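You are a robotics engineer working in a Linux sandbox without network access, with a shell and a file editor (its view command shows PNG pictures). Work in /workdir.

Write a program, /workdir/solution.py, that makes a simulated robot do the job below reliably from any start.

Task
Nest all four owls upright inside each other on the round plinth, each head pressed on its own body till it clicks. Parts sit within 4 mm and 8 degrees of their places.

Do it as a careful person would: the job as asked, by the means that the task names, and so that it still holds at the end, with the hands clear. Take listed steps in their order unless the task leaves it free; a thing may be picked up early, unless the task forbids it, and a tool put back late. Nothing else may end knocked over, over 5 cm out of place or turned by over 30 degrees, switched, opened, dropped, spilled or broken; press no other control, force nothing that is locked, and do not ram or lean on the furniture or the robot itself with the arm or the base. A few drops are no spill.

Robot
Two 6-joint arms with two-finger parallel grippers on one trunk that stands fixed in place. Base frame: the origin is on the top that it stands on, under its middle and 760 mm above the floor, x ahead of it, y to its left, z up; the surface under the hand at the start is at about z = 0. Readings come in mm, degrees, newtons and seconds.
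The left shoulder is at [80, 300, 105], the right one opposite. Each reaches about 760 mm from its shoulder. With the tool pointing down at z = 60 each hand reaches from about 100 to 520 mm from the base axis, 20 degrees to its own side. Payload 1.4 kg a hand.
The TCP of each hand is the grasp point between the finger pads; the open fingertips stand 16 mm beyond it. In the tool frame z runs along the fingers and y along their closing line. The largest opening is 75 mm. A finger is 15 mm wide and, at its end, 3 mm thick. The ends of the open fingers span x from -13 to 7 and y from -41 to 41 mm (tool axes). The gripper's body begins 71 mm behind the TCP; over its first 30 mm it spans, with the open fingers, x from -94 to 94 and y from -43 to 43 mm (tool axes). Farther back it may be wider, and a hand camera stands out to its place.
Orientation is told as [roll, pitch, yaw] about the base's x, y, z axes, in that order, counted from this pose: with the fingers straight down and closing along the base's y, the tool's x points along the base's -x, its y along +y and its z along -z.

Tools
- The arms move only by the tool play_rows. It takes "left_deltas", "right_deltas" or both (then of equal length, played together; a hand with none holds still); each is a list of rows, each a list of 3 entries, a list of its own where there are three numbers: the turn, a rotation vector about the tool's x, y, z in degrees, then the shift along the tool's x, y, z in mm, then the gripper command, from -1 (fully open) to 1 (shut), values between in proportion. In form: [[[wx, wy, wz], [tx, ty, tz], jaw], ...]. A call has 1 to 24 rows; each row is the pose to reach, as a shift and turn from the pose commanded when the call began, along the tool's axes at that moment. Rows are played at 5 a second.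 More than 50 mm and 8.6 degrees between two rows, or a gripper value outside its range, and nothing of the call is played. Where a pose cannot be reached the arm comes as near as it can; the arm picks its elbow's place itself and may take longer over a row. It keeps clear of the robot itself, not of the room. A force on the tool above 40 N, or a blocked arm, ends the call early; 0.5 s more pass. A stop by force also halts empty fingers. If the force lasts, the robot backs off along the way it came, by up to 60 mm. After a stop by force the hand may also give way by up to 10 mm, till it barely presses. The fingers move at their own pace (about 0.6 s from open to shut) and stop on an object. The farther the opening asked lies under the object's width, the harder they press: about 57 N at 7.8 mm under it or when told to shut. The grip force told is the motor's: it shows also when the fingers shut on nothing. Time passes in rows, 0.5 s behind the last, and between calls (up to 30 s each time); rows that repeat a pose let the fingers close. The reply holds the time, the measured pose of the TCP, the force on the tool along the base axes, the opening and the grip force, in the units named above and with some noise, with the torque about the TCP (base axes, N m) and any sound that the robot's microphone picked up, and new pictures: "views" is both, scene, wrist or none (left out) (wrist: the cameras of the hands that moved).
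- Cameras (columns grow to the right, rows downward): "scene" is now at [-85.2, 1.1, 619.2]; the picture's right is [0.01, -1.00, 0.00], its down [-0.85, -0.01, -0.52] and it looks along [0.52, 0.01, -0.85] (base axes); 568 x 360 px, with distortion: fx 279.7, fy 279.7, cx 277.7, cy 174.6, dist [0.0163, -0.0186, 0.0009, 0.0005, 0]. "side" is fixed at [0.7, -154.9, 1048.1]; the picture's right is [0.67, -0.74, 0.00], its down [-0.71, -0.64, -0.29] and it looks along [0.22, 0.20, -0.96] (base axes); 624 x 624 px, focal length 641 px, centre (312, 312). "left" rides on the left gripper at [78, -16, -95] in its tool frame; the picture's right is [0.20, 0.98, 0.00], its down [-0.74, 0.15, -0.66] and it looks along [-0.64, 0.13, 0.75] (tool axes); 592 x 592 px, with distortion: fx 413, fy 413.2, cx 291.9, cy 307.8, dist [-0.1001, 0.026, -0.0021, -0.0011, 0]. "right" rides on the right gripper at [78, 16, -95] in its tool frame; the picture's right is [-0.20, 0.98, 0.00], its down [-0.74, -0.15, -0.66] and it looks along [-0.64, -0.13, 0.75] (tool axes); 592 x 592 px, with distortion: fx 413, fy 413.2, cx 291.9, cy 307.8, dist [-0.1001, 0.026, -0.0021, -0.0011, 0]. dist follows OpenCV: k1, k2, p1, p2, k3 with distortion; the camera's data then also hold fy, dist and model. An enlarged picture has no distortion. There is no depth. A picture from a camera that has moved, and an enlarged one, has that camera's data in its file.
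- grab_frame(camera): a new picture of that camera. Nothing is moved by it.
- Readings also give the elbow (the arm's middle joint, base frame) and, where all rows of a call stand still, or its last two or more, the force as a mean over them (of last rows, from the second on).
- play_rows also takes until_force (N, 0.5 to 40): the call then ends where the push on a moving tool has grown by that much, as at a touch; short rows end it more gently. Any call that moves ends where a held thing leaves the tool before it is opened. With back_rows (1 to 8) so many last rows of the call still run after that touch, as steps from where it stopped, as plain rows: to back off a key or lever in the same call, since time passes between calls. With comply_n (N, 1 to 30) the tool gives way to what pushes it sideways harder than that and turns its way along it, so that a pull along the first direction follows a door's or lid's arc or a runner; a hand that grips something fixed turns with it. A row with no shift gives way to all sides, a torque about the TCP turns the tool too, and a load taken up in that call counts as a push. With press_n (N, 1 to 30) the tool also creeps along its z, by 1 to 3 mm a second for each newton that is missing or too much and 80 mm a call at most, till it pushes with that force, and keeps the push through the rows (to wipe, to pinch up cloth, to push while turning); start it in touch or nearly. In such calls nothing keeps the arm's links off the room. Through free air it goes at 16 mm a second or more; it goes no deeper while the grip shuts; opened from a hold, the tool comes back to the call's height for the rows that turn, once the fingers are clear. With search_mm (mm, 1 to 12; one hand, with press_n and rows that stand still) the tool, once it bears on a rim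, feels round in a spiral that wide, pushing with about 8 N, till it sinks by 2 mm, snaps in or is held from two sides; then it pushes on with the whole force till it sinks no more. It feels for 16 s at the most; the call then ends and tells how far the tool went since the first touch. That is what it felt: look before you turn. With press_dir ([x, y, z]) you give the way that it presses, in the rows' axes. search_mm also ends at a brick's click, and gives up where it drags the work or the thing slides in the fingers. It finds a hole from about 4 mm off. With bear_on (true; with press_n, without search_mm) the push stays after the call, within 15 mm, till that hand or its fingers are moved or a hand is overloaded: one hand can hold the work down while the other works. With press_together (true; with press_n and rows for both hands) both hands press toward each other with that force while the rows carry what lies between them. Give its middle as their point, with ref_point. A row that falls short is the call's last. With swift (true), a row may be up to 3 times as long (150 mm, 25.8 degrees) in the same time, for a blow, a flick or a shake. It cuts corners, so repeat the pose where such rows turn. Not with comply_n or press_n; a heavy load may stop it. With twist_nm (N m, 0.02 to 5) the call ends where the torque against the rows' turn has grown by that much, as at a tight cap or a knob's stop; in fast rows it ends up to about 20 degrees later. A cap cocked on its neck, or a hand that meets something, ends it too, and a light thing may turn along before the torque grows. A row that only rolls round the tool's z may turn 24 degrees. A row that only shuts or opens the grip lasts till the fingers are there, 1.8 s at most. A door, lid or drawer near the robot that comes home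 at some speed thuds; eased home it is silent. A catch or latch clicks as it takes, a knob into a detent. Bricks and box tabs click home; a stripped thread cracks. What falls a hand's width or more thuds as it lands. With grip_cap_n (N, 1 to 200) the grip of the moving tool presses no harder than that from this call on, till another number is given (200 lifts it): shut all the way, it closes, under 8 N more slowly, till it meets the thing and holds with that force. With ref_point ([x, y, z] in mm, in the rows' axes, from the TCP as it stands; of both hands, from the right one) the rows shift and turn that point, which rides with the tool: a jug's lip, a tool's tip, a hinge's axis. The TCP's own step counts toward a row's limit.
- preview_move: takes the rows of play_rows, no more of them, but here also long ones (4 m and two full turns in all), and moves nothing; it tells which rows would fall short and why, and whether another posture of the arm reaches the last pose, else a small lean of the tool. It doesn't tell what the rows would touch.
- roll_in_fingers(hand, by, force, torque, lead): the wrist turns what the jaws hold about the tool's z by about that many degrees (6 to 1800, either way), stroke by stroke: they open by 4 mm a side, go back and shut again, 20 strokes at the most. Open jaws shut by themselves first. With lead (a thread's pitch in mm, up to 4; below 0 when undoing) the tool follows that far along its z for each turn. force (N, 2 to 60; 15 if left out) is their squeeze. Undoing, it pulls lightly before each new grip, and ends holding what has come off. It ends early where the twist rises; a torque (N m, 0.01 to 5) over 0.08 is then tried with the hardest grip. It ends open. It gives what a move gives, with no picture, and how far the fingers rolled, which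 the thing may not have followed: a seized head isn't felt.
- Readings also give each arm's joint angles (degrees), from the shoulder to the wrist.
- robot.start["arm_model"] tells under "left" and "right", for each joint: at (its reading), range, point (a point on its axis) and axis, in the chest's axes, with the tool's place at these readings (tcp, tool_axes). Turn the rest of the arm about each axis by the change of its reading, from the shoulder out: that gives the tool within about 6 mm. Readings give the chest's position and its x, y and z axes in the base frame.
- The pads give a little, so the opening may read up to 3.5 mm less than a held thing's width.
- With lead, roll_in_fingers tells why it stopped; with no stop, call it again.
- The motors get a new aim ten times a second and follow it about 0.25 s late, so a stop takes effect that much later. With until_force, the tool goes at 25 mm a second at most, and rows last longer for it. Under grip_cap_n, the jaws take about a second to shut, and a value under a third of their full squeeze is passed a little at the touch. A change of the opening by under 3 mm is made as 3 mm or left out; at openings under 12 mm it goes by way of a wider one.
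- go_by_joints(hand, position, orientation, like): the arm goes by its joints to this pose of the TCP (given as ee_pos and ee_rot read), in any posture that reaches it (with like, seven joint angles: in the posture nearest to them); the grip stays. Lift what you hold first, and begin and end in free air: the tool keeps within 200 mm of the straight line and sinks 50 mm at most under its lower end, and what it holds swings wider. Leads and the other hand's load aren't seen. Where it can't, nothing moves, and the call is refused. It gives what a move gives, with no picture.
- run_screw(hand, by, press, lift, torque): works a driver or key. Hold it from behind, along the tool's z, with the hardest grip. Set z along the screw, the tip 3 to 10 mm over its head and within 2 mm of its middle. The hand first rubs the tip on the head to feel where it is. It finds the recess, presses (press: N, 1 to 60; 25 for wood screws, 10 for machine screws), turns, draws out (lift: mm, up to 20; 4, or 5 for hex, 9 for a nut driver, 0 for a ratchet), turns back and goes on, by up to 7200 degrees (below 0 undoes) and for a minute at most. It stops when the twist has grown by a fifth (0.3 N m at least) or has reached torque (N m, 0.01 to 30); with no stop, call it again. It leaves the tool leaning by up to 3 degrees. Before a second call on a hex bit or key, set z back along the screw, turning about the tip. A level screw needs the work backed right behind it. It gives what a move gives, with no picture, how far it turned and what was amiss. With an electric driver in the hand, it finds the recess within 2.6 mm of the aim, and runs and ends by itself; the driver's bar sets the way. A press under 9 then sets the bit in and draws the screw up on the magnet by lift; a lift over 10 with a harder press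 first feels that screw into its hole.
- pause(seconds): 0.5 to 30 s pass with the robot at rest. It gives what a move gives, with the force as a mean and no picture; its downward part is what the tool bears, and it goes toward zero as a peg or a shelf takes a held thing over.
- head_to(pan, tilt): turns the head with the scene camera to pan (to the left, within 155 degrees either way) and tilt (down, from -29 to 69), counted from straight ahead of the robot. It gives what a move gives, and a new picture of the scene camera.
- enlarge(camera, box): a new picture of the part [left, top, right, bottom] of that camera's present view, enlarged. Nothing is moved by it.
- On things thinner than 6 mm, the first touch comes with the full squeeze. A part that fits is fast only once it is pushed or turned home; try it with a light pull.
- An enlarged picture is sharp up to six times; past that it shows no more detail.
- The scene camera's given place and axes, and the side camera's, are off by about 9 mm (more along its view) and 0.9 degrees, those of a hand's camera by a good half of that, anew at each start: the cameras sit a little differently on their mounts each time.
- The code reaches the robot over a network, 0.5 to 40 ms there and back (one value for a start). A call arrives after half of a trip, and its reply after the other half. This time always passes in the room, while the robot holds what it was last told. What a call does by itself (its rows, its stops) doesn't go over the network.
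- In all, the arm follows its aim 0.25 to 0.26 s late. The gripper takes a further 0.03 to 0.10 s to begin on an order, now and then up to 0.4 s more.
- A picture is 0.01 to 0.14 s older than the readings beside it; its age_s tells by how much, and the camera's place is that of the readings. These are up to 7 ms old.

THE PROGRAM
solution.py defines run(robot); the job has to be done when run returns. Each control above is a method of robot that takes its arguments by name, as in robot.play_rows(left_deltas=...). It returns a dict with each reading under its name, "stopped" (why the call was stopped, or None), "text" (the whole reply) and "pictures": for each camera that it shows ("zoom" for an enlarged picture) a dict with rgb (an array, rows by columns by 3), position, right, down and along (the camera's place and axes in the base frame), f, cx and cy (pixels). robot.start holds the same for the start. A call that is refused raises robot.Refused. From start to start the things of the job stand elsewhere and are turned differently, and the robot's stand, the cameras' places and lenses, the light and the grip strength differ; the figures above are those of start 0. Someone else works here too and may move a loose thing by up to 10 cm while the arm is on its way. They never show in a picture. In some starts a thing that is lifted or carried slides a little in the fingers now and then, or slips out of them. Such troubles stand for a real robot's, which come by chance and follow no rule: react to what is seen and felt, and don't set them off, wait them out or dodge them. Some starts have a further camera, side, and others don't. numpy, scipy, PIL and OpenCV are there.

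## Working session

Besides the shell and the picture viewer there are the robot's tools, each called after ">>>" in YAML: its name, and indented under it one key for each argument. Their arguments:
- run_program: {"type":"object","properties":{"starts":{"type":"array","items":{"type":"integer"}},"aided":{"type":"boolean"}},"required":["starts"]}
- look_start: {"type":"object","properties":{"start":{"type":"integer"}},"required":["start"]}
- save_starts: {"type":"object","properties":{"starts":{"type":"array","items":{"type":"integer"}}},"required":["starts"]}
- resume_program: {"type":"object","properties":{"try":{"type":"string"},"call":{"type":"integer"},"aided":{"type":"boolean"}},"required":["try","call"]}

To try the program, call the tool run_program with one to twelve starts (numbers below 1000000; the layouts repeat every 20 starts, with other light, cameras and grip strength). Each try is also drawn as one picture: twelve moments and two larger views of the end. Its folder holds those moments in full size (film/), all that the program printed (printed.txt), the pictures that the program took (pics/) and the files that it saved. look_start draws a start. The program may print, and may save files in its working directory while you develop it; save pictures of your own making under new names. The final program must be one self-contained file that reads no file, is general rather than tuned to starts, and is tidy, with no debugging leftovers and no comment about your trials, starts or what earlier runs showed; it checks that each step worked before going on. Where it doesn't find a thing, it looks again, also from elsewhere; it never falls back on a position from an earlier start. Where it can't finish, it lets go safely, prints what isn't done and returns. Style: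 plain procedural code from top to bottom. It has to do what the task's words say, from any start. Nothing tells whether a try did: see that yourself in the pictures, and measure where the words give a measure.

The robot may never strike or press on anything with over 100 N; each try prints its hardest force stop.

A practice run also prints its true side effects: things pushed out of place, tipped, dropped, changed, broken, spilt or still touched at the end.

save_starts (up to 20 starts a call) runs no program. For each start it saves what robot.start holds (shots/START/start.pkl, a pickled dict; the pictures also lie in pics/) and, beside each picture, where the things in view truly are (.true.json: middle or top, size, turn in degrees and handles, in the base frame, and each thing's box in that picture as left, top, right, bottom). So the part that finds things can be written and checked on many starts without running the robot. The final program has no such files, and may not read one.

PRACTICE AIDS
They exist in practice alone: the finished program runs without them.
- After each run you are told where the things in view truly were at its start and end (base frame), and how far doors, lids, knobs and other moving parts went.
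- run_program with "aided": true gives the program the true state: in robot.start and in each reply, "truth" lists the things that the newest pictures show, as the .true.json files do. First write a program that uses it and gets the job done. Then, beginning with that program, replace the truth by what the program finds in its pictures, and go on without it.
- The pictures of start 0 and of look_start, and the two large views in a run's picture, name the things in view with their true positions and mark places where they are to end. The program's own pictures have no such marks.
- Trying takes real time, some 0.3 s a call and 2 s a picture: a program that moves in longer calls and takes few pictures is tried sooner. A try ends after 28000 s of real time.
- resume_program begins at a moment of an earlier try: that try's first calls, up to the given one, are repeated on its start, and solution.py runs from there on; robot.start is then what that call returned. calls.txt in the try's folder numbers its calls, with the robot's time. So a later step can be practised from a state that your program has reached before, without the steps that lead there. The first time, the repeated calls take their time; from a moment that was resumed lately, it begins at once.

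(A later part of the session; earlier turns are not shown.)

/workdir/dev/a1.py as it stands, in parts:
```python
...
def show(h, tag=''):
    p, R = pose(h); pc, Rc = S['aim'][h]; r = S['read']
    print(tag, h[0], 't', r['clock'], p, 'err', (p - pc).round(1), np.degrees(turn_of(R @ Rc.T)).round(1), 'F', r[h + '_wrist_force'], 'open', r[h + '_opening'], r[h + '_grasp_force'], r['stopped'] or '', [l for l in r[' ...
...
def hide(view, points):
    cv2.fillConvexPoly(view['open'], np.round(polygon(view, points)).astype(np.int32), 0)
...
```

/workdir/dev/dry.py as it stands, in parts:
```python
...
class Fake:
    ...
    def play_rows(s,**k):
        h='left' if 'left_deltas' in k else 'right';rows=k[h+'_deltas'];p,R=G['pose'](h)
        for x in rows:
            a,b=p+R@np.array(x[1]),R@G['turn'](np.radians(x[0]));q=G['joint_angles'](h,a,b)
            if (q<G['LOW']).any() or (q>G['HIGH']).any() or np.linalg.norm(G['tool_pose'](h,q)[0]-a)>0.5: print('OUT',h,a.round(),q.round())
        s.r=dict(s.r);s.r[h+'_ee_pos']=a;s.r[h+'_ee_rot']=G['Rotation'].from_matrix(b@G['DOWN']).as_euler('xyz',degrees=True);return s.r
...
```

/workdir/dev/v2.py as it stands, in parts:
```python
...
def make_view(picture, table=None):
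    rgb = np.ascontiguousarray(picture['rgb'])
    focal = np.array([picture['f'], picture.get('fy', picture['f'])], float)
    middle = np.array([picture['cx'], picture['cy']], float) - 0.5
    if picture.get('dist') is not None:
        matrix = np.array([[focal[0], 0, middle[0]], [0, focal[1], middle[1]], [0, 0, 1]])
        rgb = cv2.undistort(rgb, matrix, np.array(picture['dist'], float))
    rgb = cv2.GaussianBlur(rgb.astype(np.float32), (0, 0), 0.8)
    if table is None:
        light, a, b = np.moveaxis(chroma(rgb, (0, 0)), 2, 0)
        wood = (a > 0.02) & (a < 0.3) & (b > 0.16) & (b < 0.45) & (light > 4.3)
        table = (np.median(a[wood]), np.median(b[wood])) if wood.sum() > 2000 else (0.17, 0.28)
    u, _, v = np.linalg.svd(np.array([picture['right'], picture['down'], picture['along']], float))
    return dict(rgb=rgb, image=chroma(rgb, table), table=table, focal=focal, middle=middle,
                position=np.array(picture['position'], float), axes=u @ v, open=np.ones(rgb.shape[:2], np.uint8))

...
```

```bash
cd /workdir/dev; df -h /workdir /tmp | cat; du -sh ../runs/*; cat > p1_see.py <<'EOF'
"""Nest the four owls on the plinth: bodies from the outside in, the baby, then heads from the inside out.

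Lengths are in mm and angles in degrees. A part is a solid of revolution; where it lies is
told by its centre and its axis, which points from its foot to its top.
"""
from types import SimpleNamespace

import cv2
import numpy as np
from scipy.ndimage import maximum_filter1d, uniform_filter1d
from scipy.spatial.transform import Rotation

UP = np.array([0.0, 0.0, 1.0])
ROUND = np.linspace(0, 2 * np.pi, 96, endpoint=False)


class Trouble(Exception):
    """A step did not work out."""


# ---------------------------------------------------------------- geometry

def unit(vector):
    return np.asarray(vector, float) / max(np.linalg.norm(vector), 1e-12)


def turn(vector):
    """Rotation matrix of a rotation vector in radians."""
    return Rotation.from_rotvec(vector).as_matrix()


def turn_of(matrix):
    return Rotation.from_matrix(matrix).as_rotvec()


def angle(a, b):
    return np.degrees(np.arctan2(np.linalg.norm(np.cross(a, b)), np.dot(a, b)))


def swing(a, b):
    """The shortest rotation from direction a to direction b."""
    return turn(unit(np.cross(a, b)) * np.radians(angle(a, b)))


def square_to(vector, axis):
    return vector - np.dot(vector, axis) * axis


def across(axis):
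    first = unit(np.cross(axis, [1.0, 0, 0] if abs(axis[0]) < 0.8 else [0, 1.0, 0]))
    return first, np.cross(axis, first)


def spokes_of(axis):
    first, second = across(axis)
    return np.outer(np.cos(ROUND), first) + np.outer(np.sin(ROUND), second)


def axes_near(axis, spread):
    """Directions about 15 degrees apart, up to spread degrees from axis."""
    first, second = across(axis)
    found = [axis]
    for tilt in np.radians(np.arange(15, spread + 1, 15)):
        for way in np.linspace(0, 2 * np.pi, max(1, round(24 * np.sin(tilt))), endpoint=False):
            found.append(axis * np.cos(tilt) + (first * np.cos(way) + second * np.sin(way)) * np.sin(tilt))
    return found


# ---------------------------------------------------------------- the parts

HIDDEN, PAINTED, MOUTH, CREASE = range(4)

# Weights of the two colour ratios, and the range over which a pixel comes to count as that paint.
PAINT = {'red': (1.0, -0.3, 0.17, 0.36), 'blue': (-0.6, -0.8, 0.28, 0.45), 'green': (-1.0, 0.55, 0.1, 0.28),
         'yellow': (-0.5, 1.0, 0.13, 0.33), 'brown': (1.0, -0.62, 0.04, 0.1)}


def make_part(name, colour, radius, height, seat, grip):
    """seat: height of its foot over the table once nested. grip: where it is pinched, from its foot.

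    The profile lists (radius, height) of the painted outside. A ring is a further edge: its kind,
    radius and height, and how its outside and its top must face a camera for it to show.
    """
    foot = [(0.73 * radius, 0), (0.92 * radius, 6), (radius, 14)]
    dome = [(radius * np.cos(a), height - 0.9 * radius * (1 - np.sin(a)))
            for a in np.radians([0, 12, 24, 36, 48, 60, 72, 82, 89])]
    kind, rim, rings = name.split()[-1], None, []
    if kind == 'body':
        profile, rim = foot + [(radius, height - 4)], 3
        rings = [(PAINTED, radius, height - 4, (0.08, 1), 0.02), (MOUTH, radius - 4.15, height, (0.1, 1), 0.15),
                 (CREASE, radius - 4.1, height, (-1, -0.3), 0.15)]
    elif kind == 'head':
        profile, rim = [(radius, 0)] + dome, 0
        rings = [(PAINTED, radius, 0, (0.08, 1), -0.02), (MOUTH, radius - 2, 0, (-1, 1), -0.15)]
    elif kind == 'plinth':
        profile = [(radius, 0), (radius, 6.3), (radius - 0.6, 8), (33, height)]
        rings = [(CREASE, 33, height, (-1, 1), 0.1), (CREASE, 27.1, height, (-1, 1), 0.1),
                 (CREASE, 22.8, 13, (-1, -0.2), 0.1), (CREASE, 35, 13, (0, 1), 0.1)]
    else:
        profile = foot + dome
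    return SimpleNamespace(name=name, kind=kind, colour=colour, radius=radius, height=height, seat=seat,
                           grip=grip, profile=np.array(profile, float), rim=rim, rings=rings)


PLINTH = make_part('plinth', 'brown', 48, 18, 0, None)
ORDER = [make_part('large body', 'red', 29, 48, 13, 34),
         make_part('medium body', 'blue', 23.5, 40, 17, 29),
         make_part('small body', 'green', 18, 32, 21, 22),
         make_part('baby', 'yellow', 12.5, 44, 25, 28),
         make_part('small head', 'green', 18, 34, 49, 15),
         make_part('medium head', 'blue', 23.5, 44, 53, 18),
         make_part('large head', 'red', 29, 54, 57, 21)]
LARGE_BODY = ORDER[0]


def posed(part, centre, axis, match=0.0):
    return SimpleNamespace(part=part, centre=np.array(centre, float), axis=unit(axis), match=match)


def point_of(thing, level):
    """The point on the thing's axis that lies level mm over its foot."""
    return thing.centre + thing.axis * (level - thing.part.height / 2)


def surface_of(thing):
    profile = thing.part.profile
    rings = profile[:, 0, None, None] * spokes_of(thing.axis) + profile[:, 1, None, None] * thing.axis
    return point_of(thing, 0) + rings.reshape(-1, 3)


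# ---------------------------------------------------------------- pictures

def chroma(rgb, table):
    """Log brightness and two log colour ratios, counted from the colour of the table."""
    red, green, blue = np.moveaxis(np.log(rgb + 6), -1, 0)
    return np.stack([green, red - green - table[0], green - blue - table[1]], -1).astype(np.float32)


def table_colour(picture):
    light, first, second = np.moveaxis(chroma(cv2.blur(picture['rgb'].astype(np.float32), (3, 3)), (0, 0)), 2, 0)
    wood = (first > 0.02) & (first < 0.3) & (second > 0.16) & (second < 0.45) & (light > 4.3)
    return (np.median(first[wood]), np.median(second[wood])) if wood.sum() > 2000 else (0.17, 0.28)


def make_view(picture, table):
    """A picture without distortion, with its camera. 'free' marks the pixels that nothing is known to hide."""
    rgb = np.ascontiguousarray(picture['rgb'])
    focal = np.array([picture['f'], picture.get('fy', picture['f'])], float)
    middle = np.array([picture['cx'], picture['cy']], float) - 0.5
    if picture.get('dist') is not None:
        matrix = np.array([[focal[0], 0, middle[0]], [0, focal[1], middle[1]], [0, 0, 1]])
        rgb = cv2.undistort(rgb, matrix, np.array(picture['dist'], float))
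    rgb = cv2.GaussianBlur(rgb.astype(np.float32), (0, 0), 0.8)
    left, _, right = np.linalg.svd(np.array([picture['right'], picture['down'], picture['along']], float))
    return SimpleNamespace(rgb=rgb, image=chroma(rgb, table), table=table, focal=focal, middle=middle,
                           position=np.array(picture['position'], float), axes=left @ right,
                           free=np.ones(rgb.shape[:2], np.uint8))


def paint_share(image, colour):
    first, second, low, high = PAINT[colour]
    share = np.clip((first * image[..., 1] + second * image[..., 2] - low) / (high - low), 0, 1)
    if colour == 'yellow':
        share *= np.clip((image[..., 1] + 0.2) / 0.1, 0, 1)
    if colour == 'brown':
        share *= np.clip((0.36 - image[..., 1] + 0.3 * image[..., 2]) / 0.1, 0, 1)
    return share


def project(view, points):
    local = (points - view.position) @ view.axes.T
    return local[..., :2] / np.maximum(local[..., 2:], 1.0) * view.focal + view.middle


def ray(view, pixel):
    return unit(np.append((pixel - view.middle) / view.focal, 1.0) @ view.axes)


def scale_at(view, point):
    """Pixels per mm."""
    return view.focal[0] / max((point - view.position) @ view.axes[2], 30)


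def sample(image, pixels):
    pixels = pixels.astype(np.float32)
    return cv2.remap(image, pixels[..., 0], pixels[..., 1], cv2.INTER_LINEAR, borderMode=cv2.BORDER_REPLICATE)


def in_sight(view, pixels):
    height, width = view.free.shape
    inside = (pixels > 4).all(-1) & (pixels < [width - 5, height - 5]).all(-1)
    index = np.where(inside[..., None], pixels, 0).astype(int)
    return inside & (view.free[index[..., 1], index[..., 0]] > 0)


def polygon(view, points):
    return cv2.convexHull(project(view, points).astype(np.float32))[:, 0]


def behind(view, *solids):
    """The view with what these convex solids hide taken out."""
    free = view.free.copy()
    for points in solids:
        corners = np.round(polygon(view, points)).astype(np.int32)
        cv2.fillConvexPoly(free, corners, 0)
        cv2.polylines(free, [corners], True, 0, 5)
    return SimpleNamespace(**{**vars(view), 'free': free})


# ---------------------------------------------------------------- fitting a shape to a picture

def outline(view, solid, count):
    """Evenly spaced points on a solid's outline, their outward normals, and the corners they lie between."""
    flat = project(view, solid)
    order = cv2.convexHull(flat.astype(np.float32), returnPoints=False)[:, 0]
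    order = np.append(order, order[0])
    steps = np.diff(flat[order], axis=0)
    lengths = np.linalg.norm(steps, axis=1) + 1e-9
    run = np.append(0, np.cumsum(lengths))
    at = (np.arange(count) + 0.5) / count * run[-1]
    k = np.searchsorted(run, at) - 1
    share = ((at - run[k]) / lengths[k])[:, None]
    normals = np.stack([steps[k, 1], -steps[k, 0]], 1) / lengths[k, None]
    normals *= np.sign(np.sum(normals * (flat[order[k]] - flat[order].mean(0)), 1))[:, None]
    points = solid[order[k]] * (1 - share) + solid[order[k + 1]] * share
    return points, normals, np.stack([order[k], order[k + 1]], 1)


def ring_normals(view, ring):
    flat = project(view, ring)
    along = np.roll(flat, -1, 0) - np.roll(flat, 1, 0)
    normals = np.stack([along[:, 1], -along[:, 0]], 1) / (np.linalg.norm(along, axis=1)[:, None] + 1e-9)
    return normals * np.sign(np.sum(normals * (flat - flat.mean(0)), 1))[:, None]


def mouth_shows(view, thing):
    if thing.part.rim is None:
        return False
    rim = point_of(thing, thing.part.profile[thing.part.rim, 1])
    return (view.position - rim) @ (rim - thing.centre) > 0


def edges_of(view, thing):
    """Points on the edges that should show, their normals in the picture, and their kinds."""
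    points, normals, corners = outline(view, surface_of(thing), 120)
    kinds = np.full(len(points), PAINTED)
    if mouth_shows(view, thing):
        kinds[(corners // len(ROUND) == thing.part.rim).all(1)] = HIDDEN
    found = [(points, normals, kinds)]
    spokes = spokes_of(thing.axis)
    for kind, radius, level, (least, most), upward in thing.part.rings:
        ring = point_of(thing, level) + radius * spokes
        sight = view.position - ring
        sight /= np.linalg.norm(sight, axis=1)[:, None]
        facing = np.sum(sight * spokes, 1)
        shows = (facing > least) & (facing < most) & (sight @ thing.axis * np.sign(upward) > abs(upward))
        found.append((ring, ring_normals(view, ring) * (-1 if kind == PAINTED else 1), np.where(shows, kind, HIDDEN)))
    points, normals, kinds = (np.concatenate(column) for column in zip(*found))
    return points[kinds != HIDDEN], normals[kinds != HIDDEN], kinds[kinds != HIDDEN]


def seek_edges(view, colour, points, normals, kinds, reach, scale):
    """How many mm along each normal the picture's edge lies, within reach, and how clear it is."""
    pixels = project(view, points)
    pace = max(1.0, reach * scale / 16)
    narrow, deep = int(np.clip(round(scale / pace), 2, 8)), max(round(4 * scale / pace), 4)
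    half = int(np.ceil(reach * scale / pace)) + 1
    steps = np.arange(-half - deep, half + narrow + 6) * pace
    grid = pixels[:, None] + steps[None, :, None] * normals[:, None]
    sideways = np.stack([-normals[:, 1], normals[:, 0]], 1)[:, None]
    colours = sum(sample(view.rgb, grid + shift * sideways) for shift in (-3, -1.5, 0, 1.5, 3)) / 5
    lines = chroma(colours, view.table)
    slope = np.gradient(lines, axis=1)
    slope -= uniform_filter1d(slope, 11, axis=1)
    sharp = np.sqrt(slope ** 2 @ [1, 3, 3])
    paint = paint_share(lines, colour)
    inside = np.roll(maximum_filter1d(paint, deep, axis=1), deep // 2 + 1, 1)
    outside = np.roll(uniform_filter1d(paint, narrow, axis=1), -narrow // 2 - 2, 1)
    score = np.select([kinds[:, None] == PAINTED, kinds[:, None] == MOUTH],
                      [np.sqrt(sharp) * (0.25 + 0.75 * inside) * (1 - 0.9 * outside),
                       np.sqrt(np.maximum(slope[..., 0] * (1 - outside), 0))], np.sqrt(sharp))
    steep = np.linalg.norm(np.gradient(colours, axis=1), axis=2)
    score *= (steep >= np.roll(steep, 1, 1)) & (steep >= np.roll(steep, -1, 1)) & (np.abs(steps) <= half * pace)
    best = np.maximum(np.argmax(score / (1 + 0.5 * (steps / (reach * scale)) ** 2), 1), 1)
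    rows = np.arange(len(best))
    before, peak, after = (steep[rows, best + k] for k in (-1, 0, 1))
    between = np.clip(0.5 * (before - after) / np.minimum(before - 2 * peak + after, -1e-9), -0.5, 0.5)
    clear = np.clip((score[rows, best] - 0.06) / 0.08, 0, 1) * in_sight(view, pixels)
    return (steps[best] + pace * between) / scale, clear


def edge_gradient(view, points, normals, scale):
    """How far each edge moves along its normal when its point moves in space."""
    local = (points - view.position) @ view.axes.T
    flat = normals * view.focal
    gradient = np.column_stack([flat, -np.sum(flat * local[:, :2], 1) / local[:, 2]])
    return gradient / local[:, 2:] @ view.axes / scale


def robust_step(gradients, misses, weights, widths, damping):
    step = np.zeros(gradients.shape[1])
    for width in widths:
        weighted = gradients.T * (weights / (1 + ((misses - gradients @ step) / width) ** 2) ** 2)
        step = np.linalg.solve(weighted @ gradients + damping * np.eye(len(step)), weighted @ misses)
    return step


def fit(view, thing, reaches=(5, 5, 3, 3, 2, 2, 1.2, 1.2, 1, 1)):
    """Move the thing till its edges lie on the picture's. 'match' is the share of them that do."""
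    for reach in reaches:
        scale = scale_at(view, thing.centre)
        points, normals, kinds = edges_of(view, thing)
        misses, clear = seek_edges(view, thing.part.colour, points, normals, kinds, reach, scale)
        shifts = edge_gradient(view, points, normals, scale)
        tilts = np.array(across(thing.axis)) / 25
        gradients = np.column_stack([shifts, np.cross(points - thing.centre, shifts) @ tilts.T])
        widths = np.maximum(reach / np.array([2, 4, 8, 8]), 0.4 / scale)
        step = robust_step(gradients, misses, clear, widths, 0.003 * reach ** 2)
        agree = clear * (np.abs(misses - gradients @ step) < max(0.3, 0.9 / scale))
        match = agree.sum() / max(in_sight(view, project(view, points)).sum(), 0.4 * len(points))
        thing = posed(thing.part, thing.centre + step[:3], turn(step[3:] @ tilts) @ thing.axis, match)
    return thing


def guesses(view, thing, slack, spread):
    """Rough poses near the thing's, by how well its painted area covers the picture's paint; best first."""
    part, scale, pixel = thing.part, scale_at(view, thing.centre), project(view, thing.centre)
    size = int(part.height / 2 + 0.75 * part.radius + 12)
    steps = np.arange(-size - slack, size + slack + 1)
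    grid = pixel + np.stack(np.meshgrid(steps, steps), -1) * scale
    free = in_sight(view, grid).astype(np.float32)
    paint = sample(cv2.GaussianBlur(paint_share(view.image, part.colour), (0, 0), 0.4 * scale), grid)
    if part.kind != 'body':
        faces = np.zeros_like(paint)
        for contour in cv2.findContours(np.uint8(paint > 0.5), cv2.RETR_EXTERNAL, cv2.CHAIN_APPROX_SIMPLE)[0]:
            cv2.fillConvexPoly(faces, cv2.convexHull(contour), 0.7)
        paint = np.maximum(paint, faces)
    paint *= free
    found = []
    for axis in axes_near(thing.axis, spread):
        trial = posed(part, thing.centre, axis)
        surface, area = surface_of(trial), np.zeros((2 * size + 1, 2 * size + 1), np.float32)
        cv2.fillConvexPoly(area, np.int32((polygon(view, surface) - pixel) / scale + size + 0.5), 1)
        around = cv2.dilate(area, np.ones((11, 11)))
        if mouth_shows(view, trial):
            rim = surface.reshape(-1, len(ROUND), 3)[part.rim]
            cv2.fillConvexPoly(area, np.int32((polygon(view, rim) - pixel) / scale + size + 0.5), 0)
        expected = np.maximum(cv2.matchTemplate(free, area, cv2.TM_CCORR), 0.6 * area.sum())
        stray = cv2.matchTemplate(paint, around - area, cv2.TM_CCORR)
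        _, cover, _, at = cv2.minMaxLoc(cv2.matchTemplate(paint, area, cv2.TM_CCORR) / (expected + stray + 100))
        sight = ray(view, pixel + (np.array(at) - slack) * scale)
        centre = view.position + sight * view.focal[0] / scale / (sight @ view.axes[2])
        found.append(posed(part, centre, swing(thing.centre - view.position, sight) @ axis, cover))
    return sorted(found, key=lambda guess: -guess.match)


def locate(view, thing, slack, spread=0):
    """The best fit within slack mm and spread degrees of where the thing is thought to be."""
    starts = []
    for guess in guesses(view, thing, slack, spread):
        if len(starts) < (3 if spread < 60 else 8) and all(angle(guess.axis, other.axis) > 20 for other in starts):
            starts.append(guess)
            if guess.match < 0.25:
                break
    rough = sorted((fit(view, guess, (8, 5, 5, 3, 2)) for guess in starts), key=lambda seen: -seen.match)
    return max((fit(view, seen) for seen in rough[:3]), key=lambda seen: seen.match)


def finger_corners(opening, side):
    """The last 28 mm of a finger in the tool's axes; the first four corners are its tip."""
    corners = []
    for z, back, gap, thick_front, thick_back in ((16, -4.95, -0.09, 2.66, 2.66), (-12, -29.3, 0.62, 6.96, 6.0)):
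        for x, thick in ((7, thick_front), (back, thick_back)):
            corners += [[x, side * (opening / 2 + gap), z], [x, side * (opening / 2 + gap + thick), z]]
    return np.array(corners, float)


def camera_shift(view, position, axes, opening):
    """How far a hand's camera truly sits from its given place, in the tool's axes, by where the fingers show."""
    contrast = view.image[..., 0] + 2 * view.image[..., 2]
    scale = scale_at(view, position)
    shift = None
    for _ in range(5):
        fingers = [position + finger_corners(opening, side) @ axes.T - (0 if shift is None else shift)
                   for side in (-1, 1)]
        points, normals, corners = (np.concatenate(column) for column in zip(*(outline(view, f, 70) for f in fingers)))
        points, normals = points[(corners < 4).any(1)], normals[(corners < 4).any(1)]
        if shift is None:
            steps = np.arange(-22.5, 23, 1.5)
            shifts = np.stack(np.meshgrid(steps, steps, steps), -1).reshape(-1, 3)
            pixels = project(view, points[None] - shifts[:, None])
            rise = sample(contrast, pixels + normals * scale) - sample(contrast, pixels - normals * scale)
            shift = shifts[np.argmax(np.clip(rise, -0.5, 0.5).mean(1))]
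            continue
        steps = np.arange(-1.5 * scale, 1.5 * scale, 0.5)
        lines = sample(contrast, project(view, points)[:, None] + steps[None, :, None] * normals[:, None])
        rise = np.maximum(np.gradient(lines, axis=1), 0) ** 4 + 1e-12
        misses = (rise * steps).sum(1) / rise.sum(1) / scale
        gradients = edge_gradient(view, points, normals, scale)
        step = robust_step(gradients, misses, 1.0, (1, 0.5, 0.3, 0.3), 1e-3)
        shift = shift - step
    return axes.T @ shift, np.mean(np.abs(misses - gradients @ step) < 0.3)


EOF
cat > p2_arm.py <<'EOF'
# ---------------------------------------------------------------- the arms

SIDE = {'left': 1.0, 'right': -1.0}
POINTING_DOWN = np.diag([-1.0, 1.0, -1.0])
ARM_BASE = np.array([60.0, -300.0, 105.0])
UPPER_ARM, FOREARM, FOREARM_BEND = 264.0, 252.2, np.radians(13.76)
LOWEST = np.array([-120, -88, 2, -88, 2, -118])
HIGHEST = np.array([150, 118, 175, 88, 178, 118])
STICKS = np.array([0.2, 0.55, 0.45, 0.28, 0.22, 0.28])      # degrees of lead at which a joint begins to move
STIFFNESS = np.array([80, 80, 80, 10, 10, 10]) * 1000.0     # N mm per radian


def joint_angles(hand, position, axes):
    """The six joint angles for a pose of the tool, or None. The left arm is the mirror image of the right."""
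    mirror = np.array([1.0, -SIDE[hand], 1.0])
    x, z = axes[:, 0] * mirror, axes[:, 2] * mirror
    wrist = position * mirror - 44.0 * x - 166.3 * z - ARM_BASE
    q1 = np.arctan2(wrist[1], wrist[0])
    out, normal = np.array([np.cos(q1), np.sin(q1), 0]), np.array([-np.sin(q1), np.cos(q1), 0])
    link = unit(square_to(z, normal))
    far, high = (wrist - 74.0 * link) @ out - 20.0, (wrist - 74.0 * link)[2]
    cosine = (far ** 2 + high ** 2 - UPPER_ARM ** 2 - FOREARM ** 2) / (2 * UPPER_ARM * FOREARM)
    if abs(cosine) > 1:
        return None
    bend = np.arccos(cosine)
    q2 = np.arctan2(far, high) - np.arctan2(FOREARM * np.sin(bend), UPPER_ARM + FOREARM * np.cos(bend))
    q3 = bend + FOREARM_BEND
    q4 = np.pi - np.arctan2(link @ out, -link[2]) - q2 - q3
    back = np.cross(normal, link)
    q6 = np.arctan2(x @ np.cross(z, back), x @ back)
    return np.degrees([q1, q2, q3, q4, np.pi / 2 - np.arcsin(np.clip(z @ normal, -1, 1)), q6])


def tool_pose(hand, angles):
    q1, q2, q3, q4, q5, q6 = np.radians(angles)
    link = turn([0, 0, q1]) @ turn([0, q2 + q3 + q4 - np.pi, 0])
    axes = link @ turn([np.pi / 2 - q5, 0, 0]) @ turn([0, 0, -q6]) @ POINTING_DOWN
    fore = q2 + q3 - FOREARM_BEND
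    wrist = turn([0, 0, q1]) @ [20 + UPPER_ARM * np.sin(q2) + FOREARM * np.sin(fore), 0,
                                UPPER_ARM * np.cos(q2) + FOREARM * np.cos(fore)]
    position = ARM_BASE + wrist - 74.0 * link[:, 2] + axes @ [44.0, 0, 166.3]
    mirror = np.array([1.0, -SIDE[hand], 1.0])
    return position * mirror, axes * np.outer(mirror, mirror)


def leeway(angles):
    """Degrees left to the nearest joint limit."""
    return -999 if angles is None else min((angles - LOWEST).min(), (HIGHEST - angles).min())


def reach_for(hand, position, axes):
    angles = joint_angles(hand, position, axes)
    if leeway(angles) < 0:
        raise Trouble('a pose is out of reach')
    return angles


def jacobian(hand, angles, point):
    """How a point that rides with the tool moves, in mm for a degree of each joint."""
    def place(at):
        position, axes = tool_pose(hand, at)
        return position + axes @ point
    return np.array([place(angles + step) - place(angles - step) for step in np.eye(6) * 0.5]).T


def pose(cell, hand):
    axes = Rotation.from_euler('xyz', cell.read[hand + '_ee_rot'], degrees=True).as_matrix() @ POINTING_DOWN
    return np.array(cell.read[hand + '_ee_pos'], float), axes


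def joints(cell, hand):
    return np.delete(np.array(cell.read[hand + '_joint angles'], float), 2)


def opening(cell, hand):
    return cell.read[hand + '_opening']


def rows_for(cell, hand, path):
    position, axes = tool_pose(hand, cell.aim[hand])
    jaw = float(np.clip(1 - cell.width[hand] / 37.5, -1, 1))
    return [[np.degrees(turn_of(axes.T @ turned)).tolist(), (axes.T @ (place - position)).tolist(), jaw]
            for place, turned in (tool_pose(hand, angles) for angles in path)]


def play(cell, hand, path, **options):
    """Play joint angles as rows. cell.aim keeps the angles last commanded."""
    for first in range(0, len(path), 24):
        piece = path[first:first + 24]
        cell.read = cell.robot.play_rows(**{hand + '_deltas': rows_for(cell, hand, piece)}, **options)
        cell.aim[hand] = piece[-1]
        if cell.read['stopped']:
            cell.aim[hand] = joints(cell, hand)
            raise Trouble('the %s arm stopped: %s' % (hand, cell.read['stopped']))


def row_count(start, end, pace):
    turned = np.degrees(np.linalg.norm(turn_of(start[1].T @ end[1])))
    return int(max(1, np.ceil(np.linalg.norm(end[0] - start[0]) / pace), np.ceil(turned / 8)))


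def joint_path(hand, first, last, pace=40):
    count = row_count(tool_pose(hand, first), tool_pose(hand, last), pace)
    while True:
        path = [first + (last - first) * k / count for k in range(count + 1)]
        poses = [tool_pose(hand, angles) for angles in path]
        if all(row_count(a, b, pace) == 1 for a, b in zip(poses, poses[1:])):
            return path[1:]
        count += 1


def go_joints(cell, hand, angles, pace=40):
    play(cell, hand, joint_path(hand, cell.aim[hand], angles, pace))


def go_straight(cell, hand, position, axes, pace=20):
    start = tool_pose(hand, cell.aim[hand])
    count, spin = row_count(start, (position, axes), pace), turn_of(start[1].T @ axes)
    play(cell, hand, [reach_for(hand, start[0] + (position - start[0]) * k / count, start[1] @ turn(spin * k / count))
                      for k in range(1, count + 1)])


def set_fingers(cell, hand, width, **options):
    cell.width[hand] = width
    play(cell, hand, [cell.aim[hand]], **options)


def settle(cell, hand, position, axes, within):
    """Go to a pose, then lead each joint by what its friction holds back. Returns the miss in mm."""
    go_straight(cell, hand, position, axes)
    goal = cell.aim[hand]
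    for _ in range(3):
        miss = goal - joints(cell, hand)
        if np.linalg.norm(position - pose(cell, hand)[0]) < within or np.abs(miss).max() > 4:
            break
        go_joints(cell, hand, np.clip(cell.aim[hand] + miss, goal - 1.5, goal + 1.5))
    return np.linalg.norm(position - pose(cell, hand)[0])


def steer(cell, hand, point, target, within):
    """Bring a point of the tool onto a target with the shoulder and two wrist joints; the others stay stuck."""
    used = [1, 3, 4]
    lead, before = STICKS[used].copy(), None
    for _ in range(10):
        position, axes = pose(cell, hand)
        miss, now = target - position - axes @ point, joints(cell, hand)
        levers = jacobian(hand, now, point)[:, used]
        wanted = np.linalg.solve(levers, miss)
        way = np.sign(wanted) * (np.abs(wanted) * np.linalg.norm(levers, axis=0) > within * np.array([2, 1, 1]))
        if not way.any() or np.abs(wanted).max() > 12:
            break
        if before is not None:
            stuck = (way == before[0]) & (np.abs(wanted) > 0.6 * np.abs(before[1]))
            lead = np.where(stuck, np.minimum(lead + 0.15, 1.5), np.where(way == -before[0], 0.7 * lead, lead))
        now[used] += way * (np.abs(wanted) + lead)
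        go_joints(cell, hand, now)
        before = way, wanted
    position, axes = pose(cell, hand)
    return target - position - axes @ point


def lower_by_shoulder(cell, hand, point, depth):
    """Lower a point of the tool by one joint alone, so that the friction of the others cannot throw it aside."""
    now = joints(cell, hand)
    now[1] += depth / -jacobian(hand, now, point)[2, 1] + np.sign(depth) * STICKS[1]
    go_joints(cell, hand, now, pace=6)


EOF
```

```text
Filesystem      Size  Used Avail Use% Mounted on
/dev/vda        252G  2.5G   79G   4% /
/dev/vda        252G  2.5G   79G   4% /
8.6M	../runs/002_start0
26M	../runs/003_start0
84M	../runs/004_start5
64M	../runs/005_start5
6.0M	../runs/006_start0
6.2M	../runs/006_start11
142M	../runs/007_start0
9.4M	../runs/008_start0
21M	../runs/009_start0
81M	../runs/010_start0
```

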